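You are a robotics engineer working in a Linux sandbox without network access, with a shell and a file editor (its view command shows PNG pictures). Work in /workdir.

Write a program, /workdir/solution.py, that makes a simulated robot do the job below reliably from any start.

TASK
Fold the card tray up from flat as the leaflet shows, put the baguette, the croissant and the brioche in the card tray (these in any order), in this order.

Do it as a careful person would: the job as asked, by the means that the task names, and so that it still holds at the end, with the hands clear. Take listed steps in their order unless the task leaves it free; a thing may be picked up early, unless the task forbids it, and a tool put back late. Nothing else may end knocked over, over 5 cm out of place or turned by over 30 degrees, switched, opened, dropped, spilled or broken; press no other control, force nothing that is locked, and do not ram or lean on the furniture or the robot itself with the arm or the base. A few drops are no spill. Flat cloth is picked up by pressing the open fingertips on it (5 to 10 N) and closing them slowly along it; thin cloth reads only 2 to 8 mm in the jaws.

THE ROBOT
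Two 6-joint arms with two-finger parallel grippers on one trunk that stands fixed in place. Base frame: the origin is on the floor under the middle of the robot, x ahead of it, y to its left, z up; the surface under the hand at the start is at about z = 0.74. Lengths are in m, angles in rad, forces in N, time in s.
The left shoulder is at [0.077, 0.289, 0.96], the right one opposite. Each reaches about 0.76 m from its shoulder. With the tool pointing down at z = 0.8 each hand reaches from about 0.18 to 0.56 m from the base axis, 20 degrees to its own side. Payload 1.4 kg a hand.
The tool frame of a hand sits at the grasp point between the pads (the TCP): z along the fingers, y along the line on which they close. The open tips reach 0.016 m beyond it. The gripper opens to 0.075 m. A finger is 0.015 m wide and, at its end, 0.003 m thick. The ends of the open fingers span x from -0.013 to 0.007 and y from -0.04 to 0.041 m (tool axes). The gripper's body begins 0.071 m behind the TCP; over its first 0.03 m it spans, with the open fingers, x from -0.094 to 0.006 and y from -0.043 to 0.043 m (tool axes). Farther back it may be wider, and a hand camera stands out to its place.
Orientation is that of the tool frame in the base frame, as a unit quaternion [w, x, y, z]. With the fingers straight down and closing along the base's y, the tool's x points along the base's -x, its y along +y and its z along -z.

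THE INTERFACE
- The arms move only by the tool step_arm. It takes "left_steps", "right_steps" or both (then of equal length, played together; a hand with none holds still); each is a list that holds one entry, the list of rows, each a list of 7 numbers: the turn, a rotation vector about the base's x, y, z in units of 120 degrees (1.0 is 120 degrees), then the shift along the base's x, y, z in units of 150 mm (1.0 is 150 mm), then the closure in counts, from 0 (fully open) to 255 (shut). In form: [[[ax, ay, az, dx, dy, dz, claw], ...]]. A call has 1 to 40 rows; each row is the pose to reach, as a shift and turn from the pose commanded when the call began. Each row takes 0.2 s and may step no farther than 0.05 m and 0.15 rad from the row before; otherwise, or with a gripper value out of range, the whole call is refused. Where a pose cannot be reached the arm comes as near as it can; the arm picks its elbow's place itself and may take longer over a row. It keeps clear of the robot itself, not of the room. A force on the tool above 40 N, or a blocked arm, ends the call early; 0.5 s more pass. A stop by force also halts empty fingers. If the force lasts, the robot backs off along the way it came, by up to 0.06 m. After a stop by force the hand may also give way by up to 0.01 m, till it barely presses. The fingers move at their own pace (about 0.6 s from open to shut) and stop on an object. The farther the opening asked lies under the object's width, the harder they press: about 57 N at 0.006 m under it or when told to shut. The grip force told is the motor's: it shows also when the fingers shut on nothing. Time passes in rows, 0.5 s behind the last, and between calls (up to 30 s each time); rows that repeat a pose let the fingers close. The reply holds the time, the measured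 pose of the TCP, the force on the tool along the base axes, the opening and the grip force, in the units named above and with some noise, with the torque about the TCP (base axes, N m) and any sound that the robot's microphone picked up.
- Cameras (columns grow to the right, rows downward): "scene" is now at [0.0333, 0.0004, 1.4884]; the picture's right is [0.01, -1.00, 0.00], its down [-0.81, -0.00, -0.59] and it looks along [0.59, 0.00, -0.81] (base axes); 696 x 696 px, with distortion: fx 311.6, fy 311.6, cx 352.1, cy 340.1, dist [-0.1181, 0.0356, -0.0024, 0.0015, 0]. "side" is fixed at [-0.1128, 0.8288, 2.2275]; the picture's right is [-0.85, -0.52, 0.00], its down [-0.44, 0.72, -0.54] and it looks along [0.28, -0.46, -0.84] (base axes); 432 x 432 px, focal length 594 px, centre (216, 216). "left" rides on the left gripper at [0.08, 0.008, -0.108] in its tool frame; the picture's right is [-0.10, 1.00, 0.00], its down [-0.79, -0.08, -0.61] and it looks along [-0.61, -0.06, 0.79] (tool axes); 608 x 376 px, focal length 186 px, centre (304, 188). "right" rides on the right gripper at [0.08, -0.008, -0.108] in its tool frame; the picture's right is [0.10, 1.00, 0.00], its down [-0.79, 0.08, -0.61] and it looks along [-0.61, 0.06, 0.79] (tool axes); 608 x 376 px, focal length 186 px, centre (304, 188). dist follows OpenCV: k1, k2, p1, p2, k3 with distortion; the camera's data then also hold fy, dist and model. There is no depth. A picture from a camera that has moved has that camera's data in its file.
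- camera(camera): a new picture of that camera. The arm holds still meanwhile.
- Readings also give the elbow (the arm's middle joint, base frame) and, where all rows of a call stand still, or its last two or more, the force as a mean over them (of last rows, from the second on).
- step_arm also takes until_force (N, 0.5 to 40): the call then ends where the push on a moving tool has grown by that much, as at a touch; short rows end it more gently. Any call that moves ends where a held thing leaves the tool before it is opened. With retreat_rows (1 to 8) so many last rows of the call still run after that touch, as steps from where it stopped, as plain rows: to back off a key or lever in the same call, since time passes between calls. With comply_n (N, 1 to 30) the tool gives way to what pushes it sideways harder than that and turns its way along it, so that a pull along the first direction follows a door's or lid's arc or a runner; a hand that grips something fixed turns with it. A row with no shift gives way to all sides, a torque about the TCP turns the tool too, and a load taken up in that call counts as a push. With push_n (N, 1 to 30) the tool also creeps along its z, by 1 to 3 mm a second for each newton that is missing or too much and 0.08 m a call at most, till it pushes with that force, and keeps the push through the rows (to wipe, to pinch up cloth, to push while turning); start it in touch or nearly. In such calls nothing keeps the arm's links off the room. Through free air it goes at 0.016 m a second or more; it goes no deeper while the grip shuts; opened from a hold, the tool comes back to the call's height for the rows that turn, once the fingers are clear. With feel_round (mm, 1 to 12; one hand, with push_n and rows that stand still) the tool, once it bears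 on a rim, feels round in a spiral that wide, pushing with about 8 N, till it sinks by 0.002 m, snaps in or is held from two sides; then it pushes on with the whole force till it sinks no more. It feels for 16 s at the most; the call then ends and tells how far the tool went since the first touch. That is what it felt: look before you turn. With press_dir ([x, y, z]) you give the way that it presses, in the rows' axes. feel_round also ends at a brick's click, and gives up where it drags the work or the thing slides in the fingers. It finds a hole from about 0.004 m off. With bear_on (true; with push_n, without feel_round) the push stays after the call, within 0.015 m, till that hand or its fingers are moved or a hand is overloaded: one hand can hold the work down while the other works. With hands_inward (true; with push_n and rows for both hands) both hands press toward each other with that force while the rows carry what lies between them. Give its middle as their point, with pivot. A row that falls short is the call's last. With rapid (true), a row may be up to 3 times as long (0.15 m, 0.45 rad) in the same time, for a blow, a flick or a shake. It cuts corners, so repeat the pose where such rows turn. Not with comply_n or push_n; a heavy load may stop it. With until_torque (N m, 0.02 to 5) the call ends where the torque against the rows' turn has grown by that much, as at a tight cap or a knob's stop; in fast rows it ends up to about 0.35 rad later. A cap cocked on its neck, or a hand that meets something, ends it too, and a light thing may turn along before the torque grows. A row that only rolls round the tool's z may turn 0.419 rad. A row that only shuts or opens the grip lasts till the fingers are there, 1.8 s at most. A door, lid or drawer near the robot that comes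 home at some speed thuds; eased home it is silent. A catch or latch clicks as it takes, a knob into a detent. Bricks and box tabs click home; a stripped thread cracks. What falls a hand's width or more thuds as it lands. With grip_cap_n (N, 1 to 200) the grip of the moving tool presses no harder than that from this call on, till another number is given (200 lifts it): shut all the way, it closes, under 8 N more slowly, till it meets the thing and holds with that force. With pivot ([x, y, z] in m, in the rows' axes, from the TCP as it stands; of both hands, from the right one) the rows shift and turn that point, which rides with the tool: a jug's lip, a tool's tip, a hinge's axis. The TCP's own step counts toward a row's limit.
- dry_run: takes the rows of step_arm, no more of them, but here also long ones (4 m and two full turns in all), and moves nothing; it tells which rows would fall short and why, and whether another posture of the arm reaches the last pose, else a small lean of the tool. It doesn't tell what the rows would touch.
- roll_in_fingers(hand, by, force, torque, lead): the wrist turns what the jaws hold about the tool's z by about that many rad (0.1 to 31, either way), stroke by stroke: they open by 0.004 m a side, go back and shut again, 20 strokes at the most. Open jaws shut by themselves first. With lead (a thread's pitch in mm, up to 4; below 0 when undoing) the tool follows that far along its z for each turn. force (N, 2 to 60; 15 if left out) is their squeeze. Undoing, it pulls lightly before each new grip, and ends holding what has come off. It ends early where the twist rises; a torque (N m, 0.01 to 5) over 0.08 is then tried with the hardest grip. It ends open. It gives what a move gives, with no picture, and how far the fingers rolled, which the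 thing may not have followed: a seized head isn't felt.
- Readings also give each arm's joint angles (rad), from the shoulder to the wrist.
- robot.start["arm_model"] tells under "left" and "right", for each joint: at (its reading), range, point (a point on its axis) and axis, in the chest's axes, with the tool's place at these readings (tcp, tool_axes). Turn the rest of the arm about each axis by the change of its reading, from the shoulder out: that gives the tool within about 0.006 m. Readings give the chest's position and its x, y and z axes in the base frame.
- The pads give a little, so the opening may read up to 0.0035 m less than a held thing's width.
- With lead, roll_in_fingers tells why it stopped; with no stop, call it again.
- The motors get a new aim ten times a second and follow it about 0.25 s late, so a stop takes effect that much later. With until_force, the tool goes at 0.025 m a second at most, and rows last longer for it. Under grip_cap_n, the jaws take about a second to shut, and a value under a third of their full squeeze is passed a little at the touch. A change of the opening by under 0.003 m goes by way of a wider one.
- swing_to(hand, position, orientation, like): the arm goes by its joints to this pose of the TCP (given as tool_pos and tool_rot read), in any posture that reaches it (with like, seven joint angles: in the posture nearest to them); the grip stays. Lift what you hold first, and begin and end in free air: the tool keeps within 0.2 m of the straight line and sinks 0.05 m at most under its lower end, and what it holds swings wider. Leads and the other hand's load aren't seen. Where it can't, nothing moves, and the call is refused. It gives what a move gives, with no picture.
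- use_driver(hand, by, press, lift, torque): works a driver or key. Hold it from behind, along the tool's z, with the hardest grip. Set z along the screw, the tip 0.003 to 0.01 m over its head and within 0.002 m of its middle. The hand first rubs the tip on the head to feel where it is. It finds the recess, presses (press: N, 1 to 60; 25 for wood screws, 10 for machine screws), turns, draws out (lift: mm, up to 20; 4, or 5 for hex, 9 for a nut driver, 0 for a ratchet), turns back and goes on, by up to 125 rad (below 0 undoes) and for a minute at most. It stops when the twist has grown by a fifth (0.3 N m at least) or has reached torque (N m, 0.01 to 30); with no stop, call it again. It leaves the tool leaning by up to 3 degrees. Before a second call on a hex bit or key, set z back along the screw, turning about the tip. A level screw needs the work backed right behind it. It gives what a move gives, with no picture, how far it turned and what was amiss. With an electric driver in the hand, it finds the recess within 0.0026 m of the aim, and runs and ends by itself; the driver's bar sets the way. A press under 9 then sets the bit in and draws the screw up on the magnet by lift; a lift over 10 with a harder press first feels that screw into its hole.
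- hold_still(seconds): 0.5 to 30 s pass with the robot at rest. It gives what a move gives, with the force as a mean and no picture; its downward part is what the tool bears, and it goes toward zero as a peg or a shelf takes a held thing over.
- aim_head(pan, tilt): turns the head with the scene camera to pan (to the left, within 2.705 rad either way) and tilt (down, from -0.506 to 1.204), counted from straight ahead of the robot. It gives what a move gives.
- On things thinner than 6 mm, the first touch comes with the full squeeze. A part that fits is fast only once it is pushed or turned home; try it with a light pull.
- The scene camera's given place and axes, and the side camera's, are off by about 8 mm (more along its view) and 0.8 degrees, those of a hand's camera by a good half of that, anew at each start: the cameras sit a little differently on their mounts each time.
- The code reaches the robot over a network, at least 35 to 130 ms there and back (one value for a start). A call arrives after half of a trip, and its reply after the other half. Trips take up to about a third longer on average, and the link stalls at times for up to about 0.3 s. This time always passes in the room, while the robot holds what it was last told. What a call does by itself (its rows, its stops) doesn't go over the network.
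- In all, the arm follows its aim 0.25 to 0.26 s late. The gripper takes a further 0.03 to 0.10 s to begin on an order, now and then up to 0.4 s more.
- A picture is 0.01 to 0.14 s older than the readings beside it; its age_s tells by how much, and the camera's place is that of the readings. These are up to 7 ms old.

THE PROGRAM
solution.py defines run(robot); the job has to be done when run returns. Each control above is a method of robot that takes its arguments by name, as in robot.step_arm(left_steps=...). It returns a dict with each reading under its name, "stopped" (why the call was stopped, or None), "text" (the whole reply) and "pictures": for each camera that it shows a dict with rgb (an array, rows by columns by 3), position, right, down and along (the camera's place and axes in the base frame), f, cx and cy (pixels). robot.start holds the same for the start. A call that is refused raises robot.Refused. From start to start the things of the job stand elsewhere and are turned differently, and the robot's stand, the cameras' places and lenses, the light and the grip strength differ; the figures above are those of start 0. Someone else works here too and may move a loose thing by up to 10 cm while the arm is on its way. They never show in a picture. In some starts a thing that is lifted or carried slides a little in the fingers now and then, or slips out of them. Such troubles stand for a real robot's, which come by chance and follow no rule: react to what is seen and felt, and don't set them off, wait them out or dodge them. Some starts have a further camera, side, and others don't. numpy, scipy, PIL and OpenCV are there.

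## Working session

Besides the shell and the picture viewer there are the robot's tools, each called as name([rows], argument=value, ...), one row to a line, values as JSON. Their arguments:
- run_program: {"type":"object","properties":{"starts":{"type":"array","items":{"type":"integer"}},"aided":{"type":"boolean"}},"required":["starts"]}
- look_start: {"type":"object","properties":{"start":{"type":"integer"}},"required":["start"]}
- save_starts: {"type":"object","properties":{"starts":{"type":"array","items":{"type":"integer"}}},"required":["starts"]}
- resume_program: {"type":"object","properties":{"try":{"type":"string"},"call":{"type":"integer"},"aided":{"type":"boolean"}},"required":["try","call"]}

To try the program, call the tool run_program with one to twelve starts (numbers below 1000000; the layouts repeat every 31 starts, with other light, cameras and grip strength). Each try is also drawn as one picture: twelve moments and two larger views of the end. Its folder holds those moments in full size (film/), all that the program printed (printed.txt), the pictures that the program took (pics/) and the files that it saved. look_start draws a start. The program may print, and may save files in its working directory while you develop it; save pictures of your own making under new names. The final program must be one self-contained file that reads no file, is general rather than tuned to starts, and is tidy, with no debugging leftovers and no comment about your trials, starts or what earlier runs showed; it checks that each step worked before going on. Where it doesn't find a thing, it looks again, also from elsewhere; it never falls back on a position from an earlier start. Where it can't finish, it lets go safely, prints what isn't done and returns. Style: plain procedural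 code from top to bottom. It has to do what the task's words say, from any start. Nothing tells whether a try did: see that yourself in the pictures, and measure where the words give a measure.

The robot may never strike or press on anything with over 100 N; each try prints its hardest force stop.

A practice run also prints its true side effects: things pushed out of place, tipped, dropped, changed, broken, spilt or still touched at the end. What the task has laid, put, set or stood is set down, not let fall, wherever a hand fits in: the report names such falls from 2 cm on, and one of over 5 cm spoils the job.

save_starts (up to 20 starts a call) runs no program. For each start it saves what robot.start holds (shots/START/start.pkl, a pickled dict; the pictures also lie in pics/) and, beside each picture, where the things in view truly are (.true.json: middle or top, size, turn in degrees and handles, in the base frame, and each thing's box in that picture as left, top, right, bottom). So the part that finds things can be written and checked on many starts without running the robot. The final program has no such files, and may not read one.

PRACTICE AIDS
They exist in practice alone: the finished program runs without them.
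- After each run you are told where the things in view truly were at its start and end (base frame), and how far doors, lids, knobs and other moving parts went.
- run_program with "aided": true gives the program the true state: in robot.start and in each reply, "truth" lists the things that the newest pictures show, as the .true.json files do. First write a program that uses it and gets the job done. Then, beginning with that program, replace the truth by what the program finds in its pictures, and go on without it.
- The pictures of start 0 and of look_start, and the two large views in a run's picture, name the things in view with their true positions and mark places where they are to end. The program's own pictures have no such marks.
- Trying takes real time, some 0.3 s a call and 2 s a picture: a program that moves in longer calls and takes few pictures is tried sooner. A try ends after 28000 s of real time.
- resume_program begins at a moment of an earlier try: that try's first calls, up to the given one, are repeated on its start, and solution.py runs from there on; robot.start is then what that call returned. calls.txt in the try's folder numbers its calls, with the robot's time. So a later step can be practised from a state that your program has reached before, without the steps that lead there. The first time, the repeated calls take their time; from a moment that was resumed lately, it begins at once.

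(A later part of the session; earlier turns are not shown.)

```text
truly, at the start (base frame, m): card tray middle [0.461, 0.179, 0.741], turned -119.0 degrees; baguette middle [0.332, -0.232, 0.77], turned 3.0 degrees; card tray inside top [0.465, 0.177, 0.742], turned -119.0 degrees; croissant middle [0.507, -0.224, 0.771], turned 3.0 degrees; brioche middle [0.42, -0.258, 0.78], turned 3.0 degrees; card tray right front ear middle [0.294, 0.101, 0.741], turned to 0.0 degrees (shut 90.0, open 0.0); card tray right outer wall middle [0.397, 0.062, 0.741], turned to 0.0 degrees (shut 90.0, open 0.0); card tray right wall top middle [0.386, 0.041, 0.741], turned to 0.0 degrees (shut 90.0, open 0.0); card tray right inner wall middle [0.374, 0.02, 0.741], turned to 0.0 degrees (shut 90.0, open 0.0); card tray front wall middle [0.364, 0.232, 0.741], turned to 0.0 degrees (shut 90.0, open 0.0); card tray right back ear middle [0.486, -0.004, 0.741], turned to 0.0 degrees (shut 90.0, open 0.0); card tray back wall middle [0.558, 0.125, 0.741], turned to 0.0 degrees (shut 90.0, open 0.0); card tray left front ear middle [0.437, 0.361, 0.741], turned to 0.0 degrees (shut 90.0, open 0.0); card tray left outer wall middle [0.525, 0.295, 0.741], turned to 0.0 degrees (shut 90.0, open 0.0); card tray left wall top middle [0.537, 0.317, 0.741], turned to 0.0 degrees (shut 90.0, open 0.0); card tray left inner wall middle [0.548, 0.338, 0.741], turned to 0.0 degrees (shut 90.0, open 0.0)
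truly, at the end (base frame, m): card tray middle [0.378, 0.035, 0.741], turned -89.0 degrees; baguette middle [0.421, 0.037, 0.76], turned -180.0 degrees; card tray inside top [0.382, 0.035, 0.742], turned -89.0 degrees; croissant middle [0.332, 0.077, 0.761], turned -179.0 degrees; brioche middle [0.332, -0.039, 0.77], turned 97.0 degrees; wooden bread board middle [0.42, -0.228, 0.746], turned 3.0 degrees; card tray left front ear middle [0.325, 0.142, 0.764], turned to 89.6 degrees (shut 90.0, open 0.0); card tray left wall top middle [0.376, 0.143, 0.785], turned to 88.9 degrees (shut 90.0, open 0.0); card tray left outer wall middle [0.376, 0.146, 0.763], turned to 89.3 degrees (shut 90.0, open 0.0); card tray left inner wall middle [0.376, 0.141, 0.763], turned to 90.2 degrees (shut 90.0, open 0.0)
truly, parts that move: card tray right front ear turns from 90 (shut) to 0 (open) degrees: 0 at the start, -8.1 to 160.5 on the way, 89.6 at the end; card tray right outer wall turns from 90 (shut) to 0 (open) degrees: 0 at the start, -0.1 to 91.2 on the way, 89.3 at the end; card tray right wall top turns from 90 (shut) to 0 (open) degrees: 0 at the start, 0 to 139.3 on the way, 89.9 at the end; card tray right inner wall turns from 90 (shut) to 0 (open) degrees: 0 at the start, -5.9 to 106.6 on the way, 89.1 at the end; card tray front wall turns from 90 (shut) to 0 (open) degrees: 0 at the start, 0 to 141.3 on the way, 85.7 at the end; card tray right back ear turns from 90 (shut) to 0 (open) degrees: 0 at the start, -16.4 to 161.3 on the way, 89.7 at the end; card tray back wall turns from 90 (shut) to 0 (open) degrees: 0 at the start, 0 to 144.7 on the way, 86.3 at the end; card tray left front ear turns from 90 (shut) to 0 (open) degrees: 0 at the start, -0.4 to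 160.8 on the way, 89.6 at the end
Backing off at 379 s: stopped in row 3 (right hand): the force on the tool passed its limit at 40 N (the readings are from after the stop); the commanded pose is now the measured one
Backing off at 413 s: stopped in row 4 (left hand): the force on the tool passed its limit at 40 N (the readings are from after the stop); the commanded pose is now the measured one
Done: the tray is folded and the breads are in it.

start 45: the program ran to its end; ended at 135 s after 138 calls; force stops 0; side effects: none; picture: runs/093_start45/film.png
truly, at the start (base frame, m): card tray middle [0.397, 0.146, 0.741], turned 76.0 degrees; baguette middle [0.459, -0.16, 0.77], turned -107.0 degrees; card tray inside top [0.394, 0.147, 0.742], turned 76.0 degrees; croissant middle [0.408, -0.327, 0.771], turned -107.0 degrees; brioche middle [0.405, -0.233, 0.78], turned -107.0 degrees; card tray back wall middle [0.29, 0.172, 0.741], turned to -0.0 degrees (shut 90.0, open 0.0); wooden bread board middle [0.433, -0.244, 0.746], turned -107.0 degrees; card tray left back ear middle [0.256, 0.028, 0.741], turned to 0.0 degrees (shut 90.0, open 0.0); card tray left outer wall middle [0.366, 0.017, 0.741], turned to 0.0 degrees (shut 90.0, open 0.0); card tray left wall top middle [0.36, -0.007, 0.741], turned to 0.0 degrees (shut 90.0, open 0.0); card tray left inner wall middle [0.354, -0.03, 0.741], turned to 0.0 degrees (shut 90.0, open 0.0); card tray right back ear middle [0.327, 0.315, 0.741], turned to 0.0 degrees (shut 90.0, open 0.0); card tray right outer wall middle [0.429, 0.275, 0.741], turned to 0.0 degrees (shut 90.0, open 0.0); card tray front wall middle [0.505, 0.119, 0.741], turned to 0.0 degrees (shut 90.0, open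 0.0); card tray right wall top middle [0.435, 0.298, 0.741], turned to 0.0 degrees (shut 90.0, open 0.0); card tray left front ear middle [0.468, -0.024, 0.741], turned to 0.0 degrees (shut 90.0, open 0.0)
truly, at the end (base frame, m): card tray middle [0.396, 0.145, 0.741], turned 86.0 degrees; baguette middle [0.459, -0.16, 0.77], turned -107.0 degrees; card tray inside top [0.392, 0.145, 0.742], turned 86.0 degrees; croissant middle [0.408, -0.327, 0.771], turned -107.0 degrees; brioche middle [0.405, -0.233, 0.78], turned -107.0 degrees; card tray right outer wall middle [0.405, 0.278, 0.741], turned to -0.0 degrees (shut 90.0, open 0.0); card tray right wall top middle [0.407, 0.302, 0.741], turned to 0.3 degrees (shut 90.0, open 0.0); card tray right inner wall middle [0.408, 0.326, 0.741], turned to -0.0 degrees (shut 90.0, open 0.0); card tray left outer wall middle [0.387, 0.012, 0.741], turned to -0.0 degrees (shut 90.0, open 0.0); card tray left wall top middle [0.386, -0.012, 0.741], turned to 0.4 degrees (shut 90.0, open 0.0); card tray right back ear middle [0.297, 0.3, 0.741], turned to 0.0 degrees (shut 90.0, open 0.0); card tray left inner wall middle [0.384, -0.036, 0.741], turned to -0.0 degrees (shut 90.0, open 0.0); card tray left back ear middle [0.277, 0.005, 0.741], turned to 0.0 degrees (shut 90.0, open 0.0); card tray right front ear middle [0.515, 0.285, 0.741], turned to 0.0 degrees (shut 90.0, open 0.0); card tray left front ear middle [0.495, -0.01, 0.741], turned to 0.0 degrees (shut 90.0, open 0.0); card tray back wall middle [0.286, 0.153, 0.741], turned to 0.1 degrees (shut 90.0, open 0.0)
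truly, parts that move: card tray back wall turns from 90 (shut) to 0 (open) degrees: -0 at the start, -0 to 0.1 on the way, 0.1 at the end; card tray left back ear turns from 90 (shut) to 0 (open) degrees: 0 at the start, 0 to 0 on the way, 0 at the end; card tray left outer wall turns from 90 (shut) to 0 (open) degrees: 0 at the start, -0.1 to 0 on the way, -0 at the end; card tray left wall top turns from 90 (shut) to 0 (open) degrees: 0 at the start, 0 to 0.4 on the way, 0.4 at the end; card tray left inner wall turns from 90 (shut) to 0 (open) degrees: 0 at the start, 0 to 0 on the way, -0 at the end; card tray right back ear turns from 90 (shut) to 0 (open) degrees: 0 at the start, 0 to 0 on the way, 0 at the end; card tray right outer wall turns from 90 (shut) to 0 (open) degrees: 0 at the start, 0 to 0 on the way, -0 at the end; card tray front wall turns from 90 (shut) to 0 (open) degrees: 0 at the start, 0 to 0 on the way, 0 at the end
Backing off at 52 s: the tray is not where it was
Backing off at 68 s: the tray is not where it was
Backing off at 84 s: the tray is not where it was
Backing off at 100 s: the tray is not where it was
Backing off at 116 s: the tray is not where it was
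Backing off at 133 s: the tray is not where it was
Not done: the tray is not folded (the tray is not where it was); the baguette was not seen in the tray; the croissant was not seen in the tray; the brioche was not seen in the tray

start 51: the program ran to its end; ended at 759 s after 704 calls; force stops 0; side effects: none; picture: runs/093_start51/film.png
truly, at the start (base frame, m): card tray middle [0.389, 0.123, 0.741], turned -83.0 degrees; baguette middle [0.581, -0.311, 0.77], turned 173.0 degrees; card tray inside top [0.393, 0.123, 0.742], turned -83.0 degrees; croissant middle [0.407, -0.291, 0.771], turned 173.0 degrees; brioche middle [0.499, -0.271, 0.78], turned 173.0 degrees; card tray front wall middle [0.279, 0.109, 0.741], turned to 0.0 degrees (shut 90.0, open 0.0); card tray right front ear middle [0.3, -0.038, 0.741], turned to 0.0 degrees (shut 90.0, open 0.0); card tray right outer wall middle [0.406, -0.009, 0.741], turned to 0.0 degrees (shut 90.0, open 0.0); card tray right wall top middle [0.409, -0.033, 0.741], turned to 0.0 degrees (shut 90.0, open 0.0); card tray right inner wall middle [0.412, -0.057, 0.741], turned to 0.0 degrees (shut 90.0, open 0.0); wooden bread board middle [0.494, -0.301, 0.746], turned 173.0 degrees; card tray back wall middle [0.499, 0.137, 0.741], turned to 0.0 degrees (shut 90.0, open 0.0); card tray left outer wall middle [0.372, 0.255, 0.741], turned to 0.0 degrees (shut 90.0, open 0.0); card tray left front ear middle [0.262, 0.256, 0.741], turned to 0.0 degrees (shut 90.0, open 0.0); card tray right back ear middle [0.516, -0.01, 0.741], turned to 0.0 degrees (shut 90.0, open 0.0); card tray left wall top middle [0.369, 0.279, 0.741], turned to 0.0 degrees (shut 90.0, open 0.0)
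truly, at the end (base frame, m): card tray middle [0.384, 0.047, 0.741], turned -91.0 degrees; baguette middle [0.429, 0.047, 0.76], turned -179.0 degrees; card tray inside top [0.388, 0.047, 0.742], turned -91.0 degrees; croissant middle [0.343, 0.095, 0.761], turned 169.0 degrees; brioche middle [0.344, -0.024, 0.77], turned -130.0 degrees; wooden bread board middle [0.494, -0.301, 0.746], turned 173.0 degrees; card tray left front ear middle [0.335, 0.156, 0.764], turned to 89.6 degrees (shut 90.0, open 0.0); card tray left wall top middle [0.385, 0.156, 0.785], turned to 88.1 degrees (shut 90.0, open 0.0); card tray left outer wall middle [0.385, 0.158, 0.763], turned to 89.3 degrees (shut 90.0, open 0.0); card tray left inner wall middle [0.385, 0.153, 0.764], turned to 91.0 degrees (shut 90.0, open 0.0); card tray left back ear middle [0.436, 0.155, 0.764], turned to 89.6 degrees (shut 90.0, open 0.0)
truly, parts that move: card tray front wall turns from 90 (shut) to 0 (open) degrees: 0 at the start, 0 to 143.2 on the way, 86.1 at the end; card tray right front ear turns from 90 (shut) to 0 (open) degrees: 0 at the start, -12.1 to 158.1 on the way, 89.6 at the end; card tray right outer wall turns from 90 (shut) to 0 (open) degrees: 0 at the start, -0.1 to 90.8 on the way, 89.3 at the end; card tray right wall top turns from 90 (shut) to 0 (open) degrees: 0 at the start, 0 to 135.3 on the way, 89 at the end; card tray right inner wall turns from 90 (shut) to 0 (open) degrees: 0 at the start, -5.8 to 107.5 on the way, 90 at the end; card tray back wall turns from 90 (shut) to 0 (open) degrees: 0 at the start, 0 to 145.9 on the way, 86.2 at the end; card tray left outer wall turns from 90 (shut) to 0 (open) degrees: 0 at the start, -6.3 to 90.6 on the way, 89.3 at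 the end; card tray left front ear turns from 90 (shut) to 0 (open) degrees: 0 at the start, -14 to 157.9 on the way, 89.6 at the end
Done: the tray is folded and the breads are in it.

start 56: the program ran to its end; ended at 783 s after 712 calls; force stops 0; side effects: none; picture: runs/093_start56/film.png
truly, at the start (base frame, m): card tray middle [0.36, 0.242, 0.741], turned -71.0 degrees; baguette middle [0.365, -0.299, 0.77], turned 31.0 degrees; card tray inside top [0.363, 0.243, 0.742], turned -71.0 degrees; croissant middle [0.515, -0.209, 0.771], turned 31.0 degrees; brioche middle [0.454, -0.281, 0.78], turned 31.0 degrees; card tray right front ear middle [0.304, 0.066, 0.741], turned to 0.0 degrees (shut 90.0, open 0.0); card tray front wall middle [0.255, 0.206, 0.741], turned to 0.0 degrees (shut 90.0, open 0.0); card tray right outer wall middle [0.402, 0.116, 0.741], turned to 0.0 degrees (shut 90.0, open 0.0); card tray right wall top middle [0.41, 0.092, 0.741], turned to 0.0 degrees (shut 90.0, open 0.0); card tray right inner wall middle [0.418, 0.07, 0.741], turned to 0.0 degrees (shut 90.0, open 0.0); wooden bread board middle [0.441, -0.254, 0.746], turned 31.0 degrees; card tray right back ear middle [0.51, 0.136, 0.741], turned to 0.0 degrees (shut 90.0, open 0.0); card tray back wall middle [0.464, 0.277, 0.741], turned to 0.0 degrees (shut 90.0, open 0.0); card tray left front ear middle [0.209, 0.347, 0.741], turned to 0.0 degrees (shut 90.0, open 0.0); card tray left outer wall middle [0.317, 0.367, 0.741], turned to 0.0 degrees (shut 90.0, open 0.0); card tray left wall top middle [0.309, 0.391, 0.741], turned to 0.0 degrees (shut 90.0, open 0.0)
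truly, at the end (base frame, m): card tray middle [0.391, 0.058, 0.741], turned -89.0 degrees; baguette middle [0.43, 0.065, 0.76], turned -179.0 degrees; card tray inside top [0.395, 0.058, 0.742], turned -89.0 degrees; croissant middle [0.351, 0.101, 0.761], turned 169.0 degrees; brioche middle [0.354, -0.012, 0.77], turned 121.0 degrees; wooden bread board middle [0.441, -0.254, 0.746], turned 31.0 degrees; card tray left front ear middle [0.338, 0.166, 0.764], turned to 89.6 degrees (shut 90.0, open 0.0); card tray left wall top middle [0.389, 0.167, 0.785], turned to 89.1 degrees (shut 90.0, open 0.0); card tray left outer wall middle [0.389, 0.169, 0.763], turned to 89.3 degrees (shut 90.0, open 0.0); card tray left inner wall middle [0.389, 0.164, 0.763], turned to 89.9 degrees (shut 90.0, open 0.0); card tray left back ear middle [0.439, 0.168, 0.764], turned to 89.7 degrees (shut 90.0, open 0.0)
truly, parts that move: card tray right front ear turns from 90 (shut) to 0 (open) degrees: 0 at the start, -11.5 to 154.8 on the way, 89.6 at the end; card tray front wall turns from 90 (shut) to 0 (open) degrees: 0 at the start, 0 to 142.9 on the way, 86.1 at the end; card tray right outer wall turns from 90 (shut) to 0 (open) degrees: 0 at the start, -0.1 to 90 on the way, 89.3 at the end; card tray right wall top turns from 90 (shut) to 0 (open) degrees: 0 at the start, 0 to 128.8 on the way, 90.1 at the end; card tray right inner wall turns from 90 (shut) to 0 (open) degrees: 0 at the start, -6.6 to 108.2 on the way, 89 at the end; card tray right back ear turns from 90 (shut) to 0 (open) degrees: 0 at the start, -26.3 to 166.1 on the way, 89.7 at the end; card tray back wall turns from 90 (shut) to 0 (open) degrees: 0 at the start, 0 to 145.4 on the way, 87.1 at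 the end; card tray left front ear turns from 90 (shut) to 0 (open) degrees: 0 at the start, -13.3 to 159 on the way, 89.6 at the end
Done: the tray is folded and the breads are in it.

start 57: the program ran to its end; ended at 819 s after 759 calls; force stops 0; side effects: none; picture: runs/093_start57/film.png
truly, at the start (base frame, m): card tray middle [0.43, 0.119, 0.741], turned -103.0 degrees; baguette middle [0.449, -0.259, 0.77], turned -89.0 degrees; card tray inside top [0.434, 0.118, 0.742], turned -103.0 degrees; croissant middle [0.453, -0.434, 0.771], turned -89.0 degrees; brioche middle [0.421, -0.345, 0.78], turned -89.0 degrees; card tray right front ear middle [0.291, -0.001, 0.741], turned to 0.0 degrees (shut 90.0, open 0.0); card tray front wall middle [0.322, 0.143, 0.741], turned to 0.0 degrees (shut 90.0, open 0.0); card tray right outer wall middle [0.401, -0.011, 0.741], turned to 0.0 degrees (shut 90.0, open 0.0); card tray right wall top middle [0.395, -0.034, 0.741], turned to 0.0 degrees (shut 90.0, open 0.0); card tray right inner wall middle [0.39, -0.058, 0.741], turned to 0.0 degrees (shut 90.0, open 0.0); wooden bread board middle [0.451, -0.347, 0.746], turned -89.0 degrees; card tray right back ear middle [0.504, -0.049, 0.741], turned to 0.0 degrees (shut 90.0, open 0.0); card tray left front ear middle [0.356, 0.287, 0.741], turned to 0.0 degrees (shut 90.0, open 0.0); card tray back wall middle [0.538, 0.095, 0.741], turned to 0.0 degrees (shut 90.0, open 0.0); card tray left outer wall middle [0.459, 0.249, 0.741], turned to 0.0 degrees (shut 90.0, open 0.0); card tray left wall top middle [0.464, 0.273, 0.741], turned to 0.0 degrees (shut 90.0, open 0.0)
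truly, at the end (base frame, m): card tray middle [0.39, 0.043, 0.741], turned -90.0 degrees; baguette middle [0.43, 0.041, 0.76], turned 0.0 degrees; card tray inside top [0.394, 0.043, 0.742], turned -90.0 degrees; croissant middle [0.35, 0.078, 0.761], turned 10.0 degrees; brioche middle [0.351, -0.027, 0.77], turned 4.0 degrees; wooden bread board middle [0.451, -0.347, 0.746], turned -89.0 degrees; card tray left front ear middle [0.341, 0.152, 0.764], turned to 89.6 degrees (shut 90.0, open 0.0); card tray left wall top middle [0.391, 0.151, 0.785], turned to 89.0 degrees (shut 90.0, open 0.0); card tray left outer wall middle [0.391, 0.154, 0.763], turned to 89.3 degrees (shut 90.0, open 0.0); card tray left inner wall middle [0.391, 0.149, 0.763], turned to 90.0 degrees (shut 90.0, open 0.0); card tray left back ear middle [0.441, 0.151, 0.764], turned to 89.7 degrees (shut 90.0, open 0.0)
truly, parts that move: card tray right front ear turns from 90 (shut) to 0 (open) degrees: 0 at the start, -12.5 to 161.5 on the way, 89.6 at the end; card tray front wall turns from 90 (shut) to 0 (open) degrees: 0 at the start, 0 to 143.4 on the way, 86.1 at the end; card tray right outer wall turns from 90 (shut) to 0 (open) degrees: 0 at the start, -0.1 to 90.7 on the way, 89.3 at the end; card tray right wall top turns from 90 (shut) to 0 (open) degrees: 0 at the start, 0 to 128.9 on the way, 90 at the end; card tray right inner wall turns from 90 (shut) to 0 (open) degrees: 0 at the start, -5.8 to 107 on the way, 89.1 at the end; card tray right back ear turns from 90 (shut) to 0 (open) degrees: 0 at the start, -17.8 to 165.6 on the way, 89.7 at the end; card tray left front ear turns from 90 (shut) to 0 (open) degrees: 0 at the start, -13.5 to 156.7 on the way, 89.6 at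 the end; card tray back wall turns from 90 (shut) to 0 (open) degrees: 0 at the start, 0 to 145.1 on the way, 86.4 at the end
Done: the tray is folded and the breads are in it.

start 61: the program ran to its end; ended at 799 s after 771 calls; force stops 0; side effects: croissant broken; picture: runs/093_start61/film.png
truly, at the start (base frame, m): card tray middle [0.422, 0.143, 0.741], turned -63.0 degrees; baguette middle [0.515, -0.226, 0.77], turned -134.0 degrees; card tray inside top [0.425, 0.145, 0.742], turned -63.0 degrees; croissant middle [0.394, -0.352, 0.771], turned -134.0 degrees; brioche middle [0.434, -0.267, 0.78], turned -134.0 degrees; card tray front wall middle [0.323, 0.093, 0.741], turned to 0.0 degrees (shut 90.0, open 0.0); card tray left front ear middle [0.257, 0.225, 0.741], turned to -0.0 degrees (shut 90.0, open 0.0); card tray right front ear middle [0.392, -0.038, 0.741], turned to 0.0 degrees (shut 90.0, open 0.0); card tray left outer wall middle [0.361, 0.262, 0.741], turned to 0.0 degrees (shut 90.0, open 0.0); card tray right outer wall middle [0.482, 0.025, 0.741], turned to 0.0 degrees (shut 90.0, open 0.0); card tray left wall top middle [0.35, 0.283, 0.741], turned to 0.0 degrees (shut 90.0, open 0.0); card tray right wall top middle [0.494, 0.003, 0.741], turned to 0.0 degrees (shut 90.0, open 0.0); card tray left inner wall middle [0.339, 0.305, 0.741], turned to 0.0 degrees (shut 90.0, open 0.0); card tray right inner wall middle [0.504, -0.018, 0.741], turned to 0.0 degrees (shut 90.0, open 0.0); card tray back wall middle [0.52, 0.194, 0.741], turned to 0.0 degrees (shut 90.0, open 0.0); card tray left back ear middle [0.451, 0.325, 0.741], turned to 0.0 degrees (shut 90.0, open 0.0)
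truly, at the end (base frame, m): card tray middle [0.39, 0.042, 0.741], turned -90.0 degrees; baguette middle [0.43, 0.033, 0.76], turned 0.0 degrees; card tray inside top [0.394, 0.042, 0.742], turned -90.0 degrees; croissant middle [0.354, 0.085, 0.761], turned 9.0 degrees; brioche middle [0.35, -0.03, 0.77], turned -47.0 degrees; wooden bread board middle [0.46, -0.285, 0.746], turned -135.0 degrees; card tray left front ear middle [0.339, 0.15, 0.764], turned to 89.6 degrees (shut 90.0, open 0.0); card tray left wall top middle [0.39, 0.151, 0.785], turned to 87.5 degrees (shut 90.0, open 0.0); card tray left outer wall middle [0.39, 0.153, 0.763], turned to 89.3 degrees (shut 90.0, open 0.0); card tray left inner wall middle [0.39, 0.148, 0.764], turned to 91.6 degrees (shut 90.0, open 0.0); card tray left back ear middle [0.44, 0.151, 0.764], turned to 89.7 degrees (shut 90.0, open 0.0)
truly, parts that move: card tray front wall turns from 90 (shut) to 0 (open) degrees: 0 at the start, 0 to 140.5 on the way, 86.1 at the end; card tray left front ear turns from 90 (shut) to 0 (open) degrees: -0 at the start, -7.2 to 156.9 on the way, 89.6 at the end; card tray right front ear turns from 90 (shut) to 0 (open) degrees: 0 at the start, -6.5 to 157.8 on the way, 89.6 at the end; card tray left outer wall turns from 90 (shut) to 0 (open) degrees: 0 at the start, -4 to 90.7 on the way, 89.3 at the end; card tray right outer wall turns from 90 (shut) to 0 (open) degrees: 0 at the start, -0.1 to 90.7 on the way, 89.3 at the end; card tray left wall top turns from 90 (shut) to 0 (open) degrees: 0 at the start, -0.2 to 127.5 on the way, 87.5 at the end; card tray right wall top turns from 90 (shut) to 0 (open) degrees: 0 at the start, -0.2 to 133.1 on the way, 89.2 at the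 end; card tray left inner wall turns from 90 (shut) to 0 (open) degrees: 0 at the start, -6.3 to 107.9 on the way, 91.6 at the end
Done: the tray is folded and the breads are in it.
```

```bash
cd /workdir; for s in 41 43 44 61 31 33 42 51 56 57 36; do echo "=== $s"; grep -A22 "BREAD croissant" runs/093_start$s/log.txt | cut -c1-200 | head -34; done | head -330
```

```text
=== 41
BREAD croissant right
  option croissant right 0.36 [  0.  59. -16.   0.] [  0.  90. -16.   0.]
  see 0.42 0.94 [ 20.3414 -15.1996] -12 [ 0.53   -0.3075]
    true None None
  option croissant right 0.36 [  0.  47. -16.   0.] [  0.  90. -16.   0.]
  see 0.43 0.94 [-2.6449 -0.586 ] 0 [ 0.53  -0.305]
    true None None
  touch [ 153.  -375.     9.2] [ 158.7798 -374.028    13.    ] 0.075 [-9.1, 0.0, 5.6]
  see 0.45 0.94 [-7.6115 -5.5129] -3 [ 0.525  -0.3075]
  gripped [ 153.5 -376.9   10. ] 0.0428 3.3
  gripped [ 153.5 -376.9   10. ] 0.043 3.8
   fit 119 132 0.085 [ 0.2  0.2 -0.3] [-4.  -6.7  0.1] []
  locate right [0.3813 0.0823 0.7433] [-0.3  1.7 -1. ]
  see 0.45 0.94 [-2.8248 -9.3662] -3 [0.335 0.1  ]
  touch [-34.5  45.3   2.1] [-33.5559  46.0933   1.5769] 0.0428 [-6.0, -8.4, 2.9]
  let go 0.059 0.1
   fit 347 515 0.168 [0.1 0.  1.1] [ 7.8  4.7 -0.4] []
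survey [0.3772 0.0753 0.741 ] -0.1 edge 0.246 board (array([ 0.4525, -0.25  ]), -37) None
  bread baguette 0.72 [0.4175 0.085 ] -93 None None
  bread croissant 0.41 [0.335  0.1375] -89 None None
  bread brioche 0.56 [0.3425 0.005 ] -72 None None
  option croissant left 0.28 [  0.  -88.9   0.    0. ] [  0 -90   0   0]
  option croissant right 1.08 [  0.   91.1 -24.    0. ] [  0.  90. -24.   0.]
BREAD croissant left
  option croissant left 0.28 [  0.  -88.9   0.    0. ] [  0 -90   0   0]
  see 0.57 0.94 [  7.9549 -14.7549] 6 [0.3475 0.125 ]
    true None None
  option croissant left 0.0 [  0.  -82.9   0.    0. ] [  0 -90   0   0]
  see 0.6 0.94 [-2.3961 15.357 ] -9 [0.345  0.1375]
    true None None
  option croissant left 0.0 [  0.  -91.9   0.    0. ] [  0 -90   0   0]
  see 0.58 0.94 [ 0.1421 -5.5965] 9 [0.345 0.13 ]
    true None None
  touch [-35.9  53.3   3.7] [-32.7889  52.1007   2.    ] 0.0748 [-1.2, 1.3, 8.8]
=== 43
BREAD croissant right
  option croissant right 0.97 [  0.  -76.2 -16.    6. ] [  0.4  90.  -16.    0. ]
  see 0.6 0.94 [ 5.3572 -0.1073] 15 [ 0.545 -0.155]
    true None None
  touch [ 153.3 -244.6   12.1] [ 160.4803 -243.5462   16.768 ] 0.0749 [2.0, 0.8, 6.3]
  see 0.51 0.94 [-9.3256 11.275 ] -9 [ 0.5375 -0.1475]
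  gripped [ 158.  -233.9   16.1] 0.0422 0.2
  gripped [ 158.1 -233.9   16.2] 0.0426 1.6
  gripped [ 153.7 -233.3   14.5] 0.0397 3.4
   fit 109 134 0.041 [ 0.2  0.  -0.6] [ -2.1 -12.7   1.3] []
  locate right [0.3907 0.0945 0.7438] [ 0.2 -0.5  1.2]
  see 0.53 0.94 [ 6.5003 -1.2553] 3 [0.355  0.1025]
  touch [-43.7  36.5   9.9] [-42.5259  35.8206   6.9917] 0.0397 [-5.0, -8.8, 4.3]
  let go 0.0557 0.0
   fit 342 618 0.123 [0.1 0.1 1. ] [ 9.   3.3 -0.5] []
survey [0.3885 0.0817 0.741 ] 0.0 edge 0.251 board (array([ 0.4675, -0.19  ]), 22) None
  bread baguette 0.55 [0.42   0.0825] -89 None None
  bread croissant 0.37 [0.3475 0.115 ] -86 None None
  bread brioche 0.69 [ 0.4825 -0.2225] -89 None None
  option brioche left 5.7 [  2.1 300.  -48.    6. ] [  0. -90. -40.   6.]
  option brioche right 0.0 [0. 0. 0. 0.] [ 0. 90.  0.  0.]
BREAD brioche right
  option brioche right 0.0 [0. 0. 0. 0.] [ 0. 90.  0.  0.]
=== 44
BREAD croissant right
  option croissant right 0.2 [  0.  -85.5  -8.    0. ] [ 0. 90. -8. -6.]
  see 0.57 0.94 [ 5.344  -2.6531] -6 [ 0.5025 -0.2125]
    true None None
  touch [ 108.8 -260.6    7.2] [ 114.549  -260.3252   13.    ] 0.0748 [2.5, 1.7, 7.0]
  see 0.6 0.94 [-0.7826  8.3147] 3 [ 0.5025 -0.2075]
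  gripped [ 118.8 -256.5   12. ] 0.0459 0.8
  NOTE stopped in row 8 (right hand): the held thing left the tool; the commanded pose is now the measured one
  gripped [ 114.7 -253.9   12.4] 0.0394 1.0
  NOTE stopped in row 5 (right hand): the held thing left the tool; the commanded pose is now the measured one
  gripped [ 114.6 -254.1   12.4] 0.0359 2.9
   fit 131 148 0.022 [ 0.2  0.1 -0.7] [-5.1  0.3  0.2] []
  locate right [0.3873 0.039  0.7439] [-1.3  1.1  1.7]
  see 0.35 0.94 [9.4529 4.2807] 3 [0.345  0.0775]
  touch [-44.7  30.8   7. ] [-44.7055  29.7752   6.1785] 0.0356 [-3.5, -6.3, 2.5]
  let go 0.0516 0.0
   fit 332 558 0.117 [-0.   0.2 -0. ] [ 9.2 -1.8 -0.6] []
survey [0.3807 0.039  0.741 ] 2.0 edge 0.251 board (array([ 0.415, -0.225]), 3) None
  bread baguette 0.75 [0.415 0.045] -89 None None
  bread croissant 0.37 [0.34  0.065] -75 None None
  bread brioche 0.73 [ 0.42   -0.2575] -90 None None
  option brioche left 4.73 [  1.3 300.  -48.    0. ] [  0. -90. -40.   0.]
  option brioche right 0.0 [0 0 0 0] [ 0 90  0  0]
=== 61
BREAD croissant right
  option croissant right 0.09 [  0.  -59.2  -8.    0. ] [ 0. 90. -8.  0.]
  see 0.53 0.94 [-4.751  -0.2371] 0 [ 0.38   -0.3475]
    true None None
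  touch [ -14.4 -388.5    9.2] [  -8.7176 -389.9954   13.    ] 0.0748 [0.3, -0.5, 8.1]
  see 0.57 0.94 [5.8706 0.2099] 6 [ 0.3875 -0.35  ]
  gripped [  -6.1 -394.3   11.4] 0.0452 4.5
  gripped [  -6.7 -394.1   11.9] 0.0422 0.0
  gripped [  -5.6 -392.9   12.1] 0.0426 2.1
  gripped [  -6.3 -393.3   11.4] 0.0398 4.6
   fit 103 128 0.06 [ 0.3  0.4 -0.8] [ -3.8 -14.9  -5.8] []
  locate right [0.3936 0.0528 0.745 ] [-1.8 -1.7  1.4]
  see 0.42 0.94 [-5.2098 -8.9736] -6 [0.34 0.05]
  touch [-36.5  41.9   2.1] [-31.4328  42.4553   2.9811] 0.0396 [-4.3, -7.0, 6.0]
  NOTE stopped in row 2 (right hand): the held thing left the tool; the commanded pose is now the measured one
  let go 0.0554 0.0
   fit 346 564 0.1 [ 0.  -0.1  0.6] [ 8.4  2.5 -0.3] []
survey [0.3891 0.0375 0.741 ] 0.4 edge 0.251 board (array([ 0.4575, -0.2875]), 45) None
  bread baguette 0.58 [0.4225 0.0275] -89 None None
  bread croissant 0.41 [0.3375 0.08  ] -85 None None
  bread brioche 0.59 [ 0.44   -0.2675] -6 None None
  option brioche left 6.12 [  1.9 320.  -48.  -12. ] [  0. -90. -40. -12.]
  option brioche right 0.0 [0 0 0 0] [ 0 90  0  0]
=== 31
BREAD croissant right
  option croissant right 0.54 [  0.  -85.3 -16.    6. ] [  0.  90. -16.   6.]
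  see 0.59 0.94 [ 0.3828 -7.6763] -12 [ 0.545  -0.2425]
    true None None
  touch [ 159.8 -310.4   12.4] [ 164.1958 -312.4821   16.768 ] 0.0748 [2.3, 1.0, 8.6]
  see 0.54 0.94 [1.292  8.8045] 6 [ 0.5475 -0.2375]
  gripped [ 165.8 -308.    15.3] 0.0417 4.3
  gripped [ 165.8 -308.    15.2] 0.0428 3.4
  NOTE stopped in row 1 (right hand): the held thing left the tool; the commanded pose is now the measured one
  touch [ 163.  -306.3   11.3] [ 166.069  -306.9882   13.1021] 0.0428 [-1.7, 1.1, 6.0]
  let go 0.0587 0.1
TROUBLE the croissant is not in the fingers
   fit 341 614 0.0 [-0.   0.   0.7] [ 8.7  3.5 -0.5] []
survey [0.3813 0.0614 0.741 ] 0.3 edge 0.251 board (array([ 0.4625, -0.23  ]), -9) None
  bread baguette 0.53 [ 0.375  -0.2175] 82 None None
  bread croissant 0.5 [ 0.535  -0.2325] -85 None None
  bread brioche 0.69 [ 0.46  -0.265] -3 None None
  option baguette left 3.61 [  1.2 261.7 -40.    6. ] [  0. -90. -40.   6.]
  option baguette right 0.47 [  0.   81.7 -16.    0. ] [  0.  90. -16.  -6.]
  option croissant right 0.36 [  0.  -85.3 -16.    0. ] [  0.  90. -16.   0.]
  option brioche right 0.0 [0 0 0 0] [ 0 90  0  0]
BREAD brioche right
  option brioche right 0.0 [0 0 0 0] [ 0 90  0  0]
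--
BREAD croissant right
  option croissant right 0.36 [  0.   94.6 -16.    0. ] [  0.  90. -16.   0.]
  see 0.6 0.94 [  2.8773 -25.1744] -15 [ 0.54   -0.2575]
    true None None
  option croissant right 0.36 [  0.   79.6 -16.    0. ] [  0.  90. -16.   0.]
  see 0.47 0.94 [-1.9366 -7.8133] 0 [ 0.5375 -0.2625]
    true None None
  touch [ 152.2 -318.     9.5] [ 157.5075 -316.4012   13.    ] 0.0748 [-2.8, -1.3, 5.7]
  see 0.53 0.94 [2.1906 4.1391] -9 [ 0.54  -0.255]
  gripped [ 158.4 -308.8   15. ] 0.0417 4.8
=== 33
BREAD croissant right
  option croissant right 0.8 [  0.  -44.1 -24.    0. ] [  0.  90. -24.   0.]
  see 0.63 0.94 [ 2.7787 -7.7107] -3 [ 0.4075 -0.3075]
    true None None
  option croissant right 0.8 [  0.  -47.1 -24.    0. ] [  0.  90. -24.   0.]
  see 0.6 0.94 [-6.1193  5.6033] 0 [ 0.405 -0.305]
    true None None
  touch [  18.2 -401.7   12.6] [  20.5587 -404.7661   13.    ] 0.0746 [-6.3, 1.5, 8.3]
  see 0.43 0.94 [-0.7027  0.3637] 9 [ 0.4075 -0.3075]
  gripped [  17.3 -407.4   14.8] 0.0433 2.7
  gripped [  17.2 -407.4   14.8] 0.0433 3.2
   fit 93 123 0.119 [-0.   0.2 -0.7] [-0.9 -2.6 -0.9] []
  locate right [0.386  0.0937 0.7398] [ 0.2  2.7 -1.1]
  see 0.43 0.94 [-3.4196 -8.8501] 0 [0.345 0.115]
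  touch [-29.3  47.1   7.1] [-32.2125  44.5161   3.2083] 0.0433 [-5.1, -7.6, 3.5]
  let go 0.0593 0.1
   fit 355 620 0.14 [ 0.1 -0.2  1.6] [ 8.2  3.3 -0.2] []
survey [0.3868 0.0941 0.741 ] 0.4 edge 0.249 board (array([ 0.455, -0.235]), 58) None
  bread baguette 0.65 [0.42   0.0975] -91 None None
  bread croissant 0.36 [0.3425 0.1525] -89 None None
  bread brioche 0.69 [ 0.435 -0.22 ] -6 None None
  option brioche left 3.45 [  0. 300. -48.   0.] [  0 -90 -40   0]
  option brioche right 0.0 [0 0 0 0] [ 0. 90.  0.  0.]
=== 42
BREAD croissant right
  option croissant right 0.36 [  0.  -74.3 -16.    0. ] [  0.  90. -16.   0.]
  see 0.57 1 [10.3093  4.867 ] 18 [ 0.4525 -0.1875]
    true None None
  touch [  71.5 -274.2    7.5] [  77.6704 -274.1178   13.    ] 0.0748 [-0.8, 0.2, 7.1]
  see 0.62 0.94 [-5.   2.5] 0 [ 0.4475 -0.185 ]
  gripped [  76.6 -272.9    8.1] 0.0418 4.2
  gripped [  76.6 -272.9    8.3] 0.0405 6.5
  gripped [  76.4 -273.3    8.4] 0.0429 3.9
   fit 127 144 0.047 [ 0.5 -0.  -0.6] [  9.9 -15.9   2.1] []
  locate right [0.3711 0.0996 0.7459] [ 4.6  0.6 -0.6]
  see 0.43 0.94 [ 3.898  -8.2247] 0 [0.355  0.0975]
  touch [-43.7  42.3   3.2] [-40.1665  44.9213   1.8377] 0.0432 [-5.6, -8.2, 6.4]
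  let go 0.0589 0.0
   fit 373 588 0.113 [ 0.  -0.  -0.5] [10.4  3.5 -0.4] []
survey [0.3795 0.0841 0.741 ] -0.5 edge 0.201 board (array([ 0.3675, -0.235 ]), 28) None
  bread baguette 0.68 [0.4125 0.075 ] -94 None None
  bread croissant 0.47 [0.33   0.1325] -90 None None
  bread brioche 0.73 [ 0.385 -0.265] -3 None None
  option brioche left 6.73 [  1.7 300.  -48.  -18. ] [  0 -90 -40 -12]
  option brioche right 0.0 [0 0 0 0] [ 0. 90.  0.  0.]
BREAD brioche right
  option brioche right 0.0 [0 0 0 0] [ 0. 90.  0.  0.]
=== 51
BREAD croissant right
  option croissant right 0.36 [  0.  82. -16.   0.] [  0.  90. -16.   0.]
  see 0.65 0.94 [  5.2659 -20.1946] 3 [ 0.4125 -0.3025]
    true None None
  option croissant right 0.36 [  0.  85. -16.   0.] [  0.  90. -16.   0.]
  see 0.61 0.94 [-0.5485 -3.1525] 0 [ 0.4125 -0.3025]
    true None None
  touch [  21.2 -343.7    6.8] [  29.2169 -340.1441   13.    ] 0.0748 [0.1, -1.0, 7.0]
  see 0.58 0.94 [-0.184  -1.1534] 3 [ 0.4125 -0.3   ]
  gripped [  32.3 -339.    10.8] 0.0444 8.0
  gripped [  32.4 -339.    10.8] 0.0432 3.7
  gripped [  32.5 -339.    10.9] 0.0432 3.8
   fit 108 126 0.009 [-0.2  0.1 -0.1] [-8.  -8.2  1.8] []
  locate right [0.3921 0.0543 0.7443] [-0.8 -0.1  4.3]
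  see 0.45 0.94 [ 7.0165 -1.8696] 6 [0.345  0.0725]
  touch [-42.7  38.7   6.2] [-42.6935  38.7268   5.1971] 0.0432 [-4.0, -7.5, 4.3]
  let go 0.0592 0.1
   fit 302 556 0.108 [-0.1  0.1 -1. ] [ 8.5  1.4 -0.6] []
survey [0.384  0.0461 0.741 ] 0.0 edge 0.204 board (array([ 0.495, -0.3  ]), -7) None
  bread baguette 0.72 [0.4225 0.0475] -89 None None
  bread croissant 0.42 [0.33 0.08] 69 None None
  bread brioche 0.75 [ 0.505  -0.2725] -87 None None
  option brioche right 0.0 [ 0. 40.  0.  0.] [ 0 90  0  0]
=== 56
BREAD croissant right
  option croissant right 0.2 [  0.  -59.3  -8.    0. ] [ 0. 90. -8. -6.]
  see 0.55 0.94 [ 5.3315 -5.1272] 12 [ 0.51   -0.2025]
    true None None
  touch [ 112.8 -268.3    9.1] [ 117.5544 -266.7424   13.    ] 0.0749 [-1.2, 0.1, 5.3]
  see 0.59 0.94 [-4.6346  0.3428] -6 [ 0.5075 -0.205 ]
  gripped [ 114.8 -267.3   10.1] 0.043 3.2
  gripped [ 114.8 -267.2   10.1] 0.0434 5.3
   fit 124 140 0.011 [ 0.1 -0.  -0. ] [  3.8 -15.4   1.9] []
  locate right [0.3859 0.0722 0.7419] [ 2.5  0.4 -0.7]
  see 0.4 0.94 [0.849  0.5657] 3 [0.355  0.0775]
  touch [-36.2  31.9   6.2] [-35.2777  32.4926   2.0944] 0.0434 [-5.2, -7.5, 4.1]
  let go 0.0592 0.1
   fit 304 559 0.119 [ 0.  -0.   0.7] [ 7.9  2.9 -0.4] []
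survey [0.3897 0.057  0.741 ] 1.3 edge 0.201 board (array([ 0.4375, -0.25  ]), 31) None
  bread baguette 0.73 [0.4225 0.065 ] -89 None None
  bread croissant 0.46 [0.345 0.105] -91 None None
  bread brioche 0.71 [ 0.4575 -0.28  ] -6 None None
  option brioche right 0.0 [0. 0. 0. 0.] [ 0. 90.  0.  0.]
BREAD brioche right
  option brioche right 0.0 [0. 0. 0. 0.] [ 0. 90.  0.  0.]
  see 0.69 0.94 [-2.0169 -4.3474] 0 [ 0.4525 -0.2825]
    true None None
=== 57
BREAD croissant right
  option croissant right 0.09 [  0.  -16.5  -8.    0. ] [ 0. 90. -8.  0.]
  see 0.55 0.94 [ 0.3089 -7.797 ] 3 [ 0.4425 -0.4375]
    true None None
  touch [  57.7 -477.3    6.5] [  64.3178 -477.9453   13.    ] 0.075 [-2.3, 0.2, 5.2]
  see 0.49 0.94 [4.3402 3.4007] 6 [ 0.45  -0.435]
  gripped [  72.7 -475.9    8.8] 0.0441 5.1
  gripped [  72.7 -475.9    8.7] 0.0441 5.6
   fit 116 130 0.022 [ 0.  -0.1 -0.3] [ 3.1 -9.5  2.1] []
  locate right [0.3846 0.049  0.7427] [ 1.5 -0.3 -0.3]
  see 0.44 0.94 [-0.4847 -6.0202] -3 [0.3525 0.0625]
  touch [-37.9  41.1   2.8] [-35.6942  41.6981   3.1283] 0.0439 [1.4, 0.2, 5.3]
  let go 0.0599 0.1
   fit 293 565 0.143 [-0.   0.1 -0.3] [ 9.3  0.3 -0.6] []
survey [0.3882 0.0398 0.741 ] -0.7 edge 0.249 board (array([ 0.445, -0.345]), -89) None
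  bread baguette 0.6 [0.42   0.0425] -89 None None
  bread croissant 0.39 [0.335 0.075] -85 None None
  bread brioche 0.62 [ 0.4225 -0.3475] -89 None None
  option brioche right 0.0 [0 0 0 0] [ 0 90  0  0]
BREAD brioche right
  option brioche right 0.0 [0 0 0 0] [ 0 90  0  0]
  see 0.65 0.94 [-2.0528 -2.3804] 0 [ 0.4175 -0.3475]
    true None None
=== 36
BREAD croissant right
  option croissant right 3.43 [  0.5  95.1  -8.  -24. ] [  0.  90.  -8. -18.]
  see 0.41 0.94 [  2.9255 -15.1656] 9 [ 0.6475 -0.245 ]
    true None None
  option croissant right 3.38 [  0.1 104.1   0.  -24. ] [  0.  90.  -8. -18.]
  see 0.39 1 [ 3.2654 -2.7183] 9 [ 0.6525 -0.245 ]
    true None None
  touch [ 185.4 -291.7   21.7] [ 192.4389 -290.6786   28.2526] 0.0748 [-10.4, -0.7, 5.2]
  see 0.43 0.94 [ 0. -0.] -9 [ 0.6525 -0.245 ]
  gripped [ 195.8 -286.7   21.3] 0.0421 4.9
  gripped [ 195.6 -286.6   21.1] 0.0532 0.0
  NOTE stopped in row 8 (right hand): the held thing left the tool; the commanded pose is now the measured one
  gripped [ 198.3 -288.2   21.7] 0.0402 5.7
  gripped [ 198.3 -288.2   21.7] 0.0402 5.5
   fit 80 96 0.008 [-0.1  0.1  0.2] [-4.5 -1.9 -0.7] []
  locate right [0.4557 0.0416 0.7438] [-0.5  0.4  0.5]
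  see 0.42 0.94 [ 1.0776 10.0031] -6 [0.41  0.085]
  touch [-37.5  19.9  15.8] [-35.498   20.2808  14.3913] 0.04 [-5.2, -6.2, 3.7]
  let go 0.0559 0.1
   fit 323 596 0.186 [0.1 0.1 0.1] [11.5  2.9 -0.6] []
survey [0.4511 0.0392 0.741 ] 1.9 edge 0.349 board (array([ 0.57 , -0.255]), 16) None
  bread baguette 0.68 [0.49   0.0325] -87 None None
  bread croissant 0.41 [0.405  0.0775] -90 None None
```

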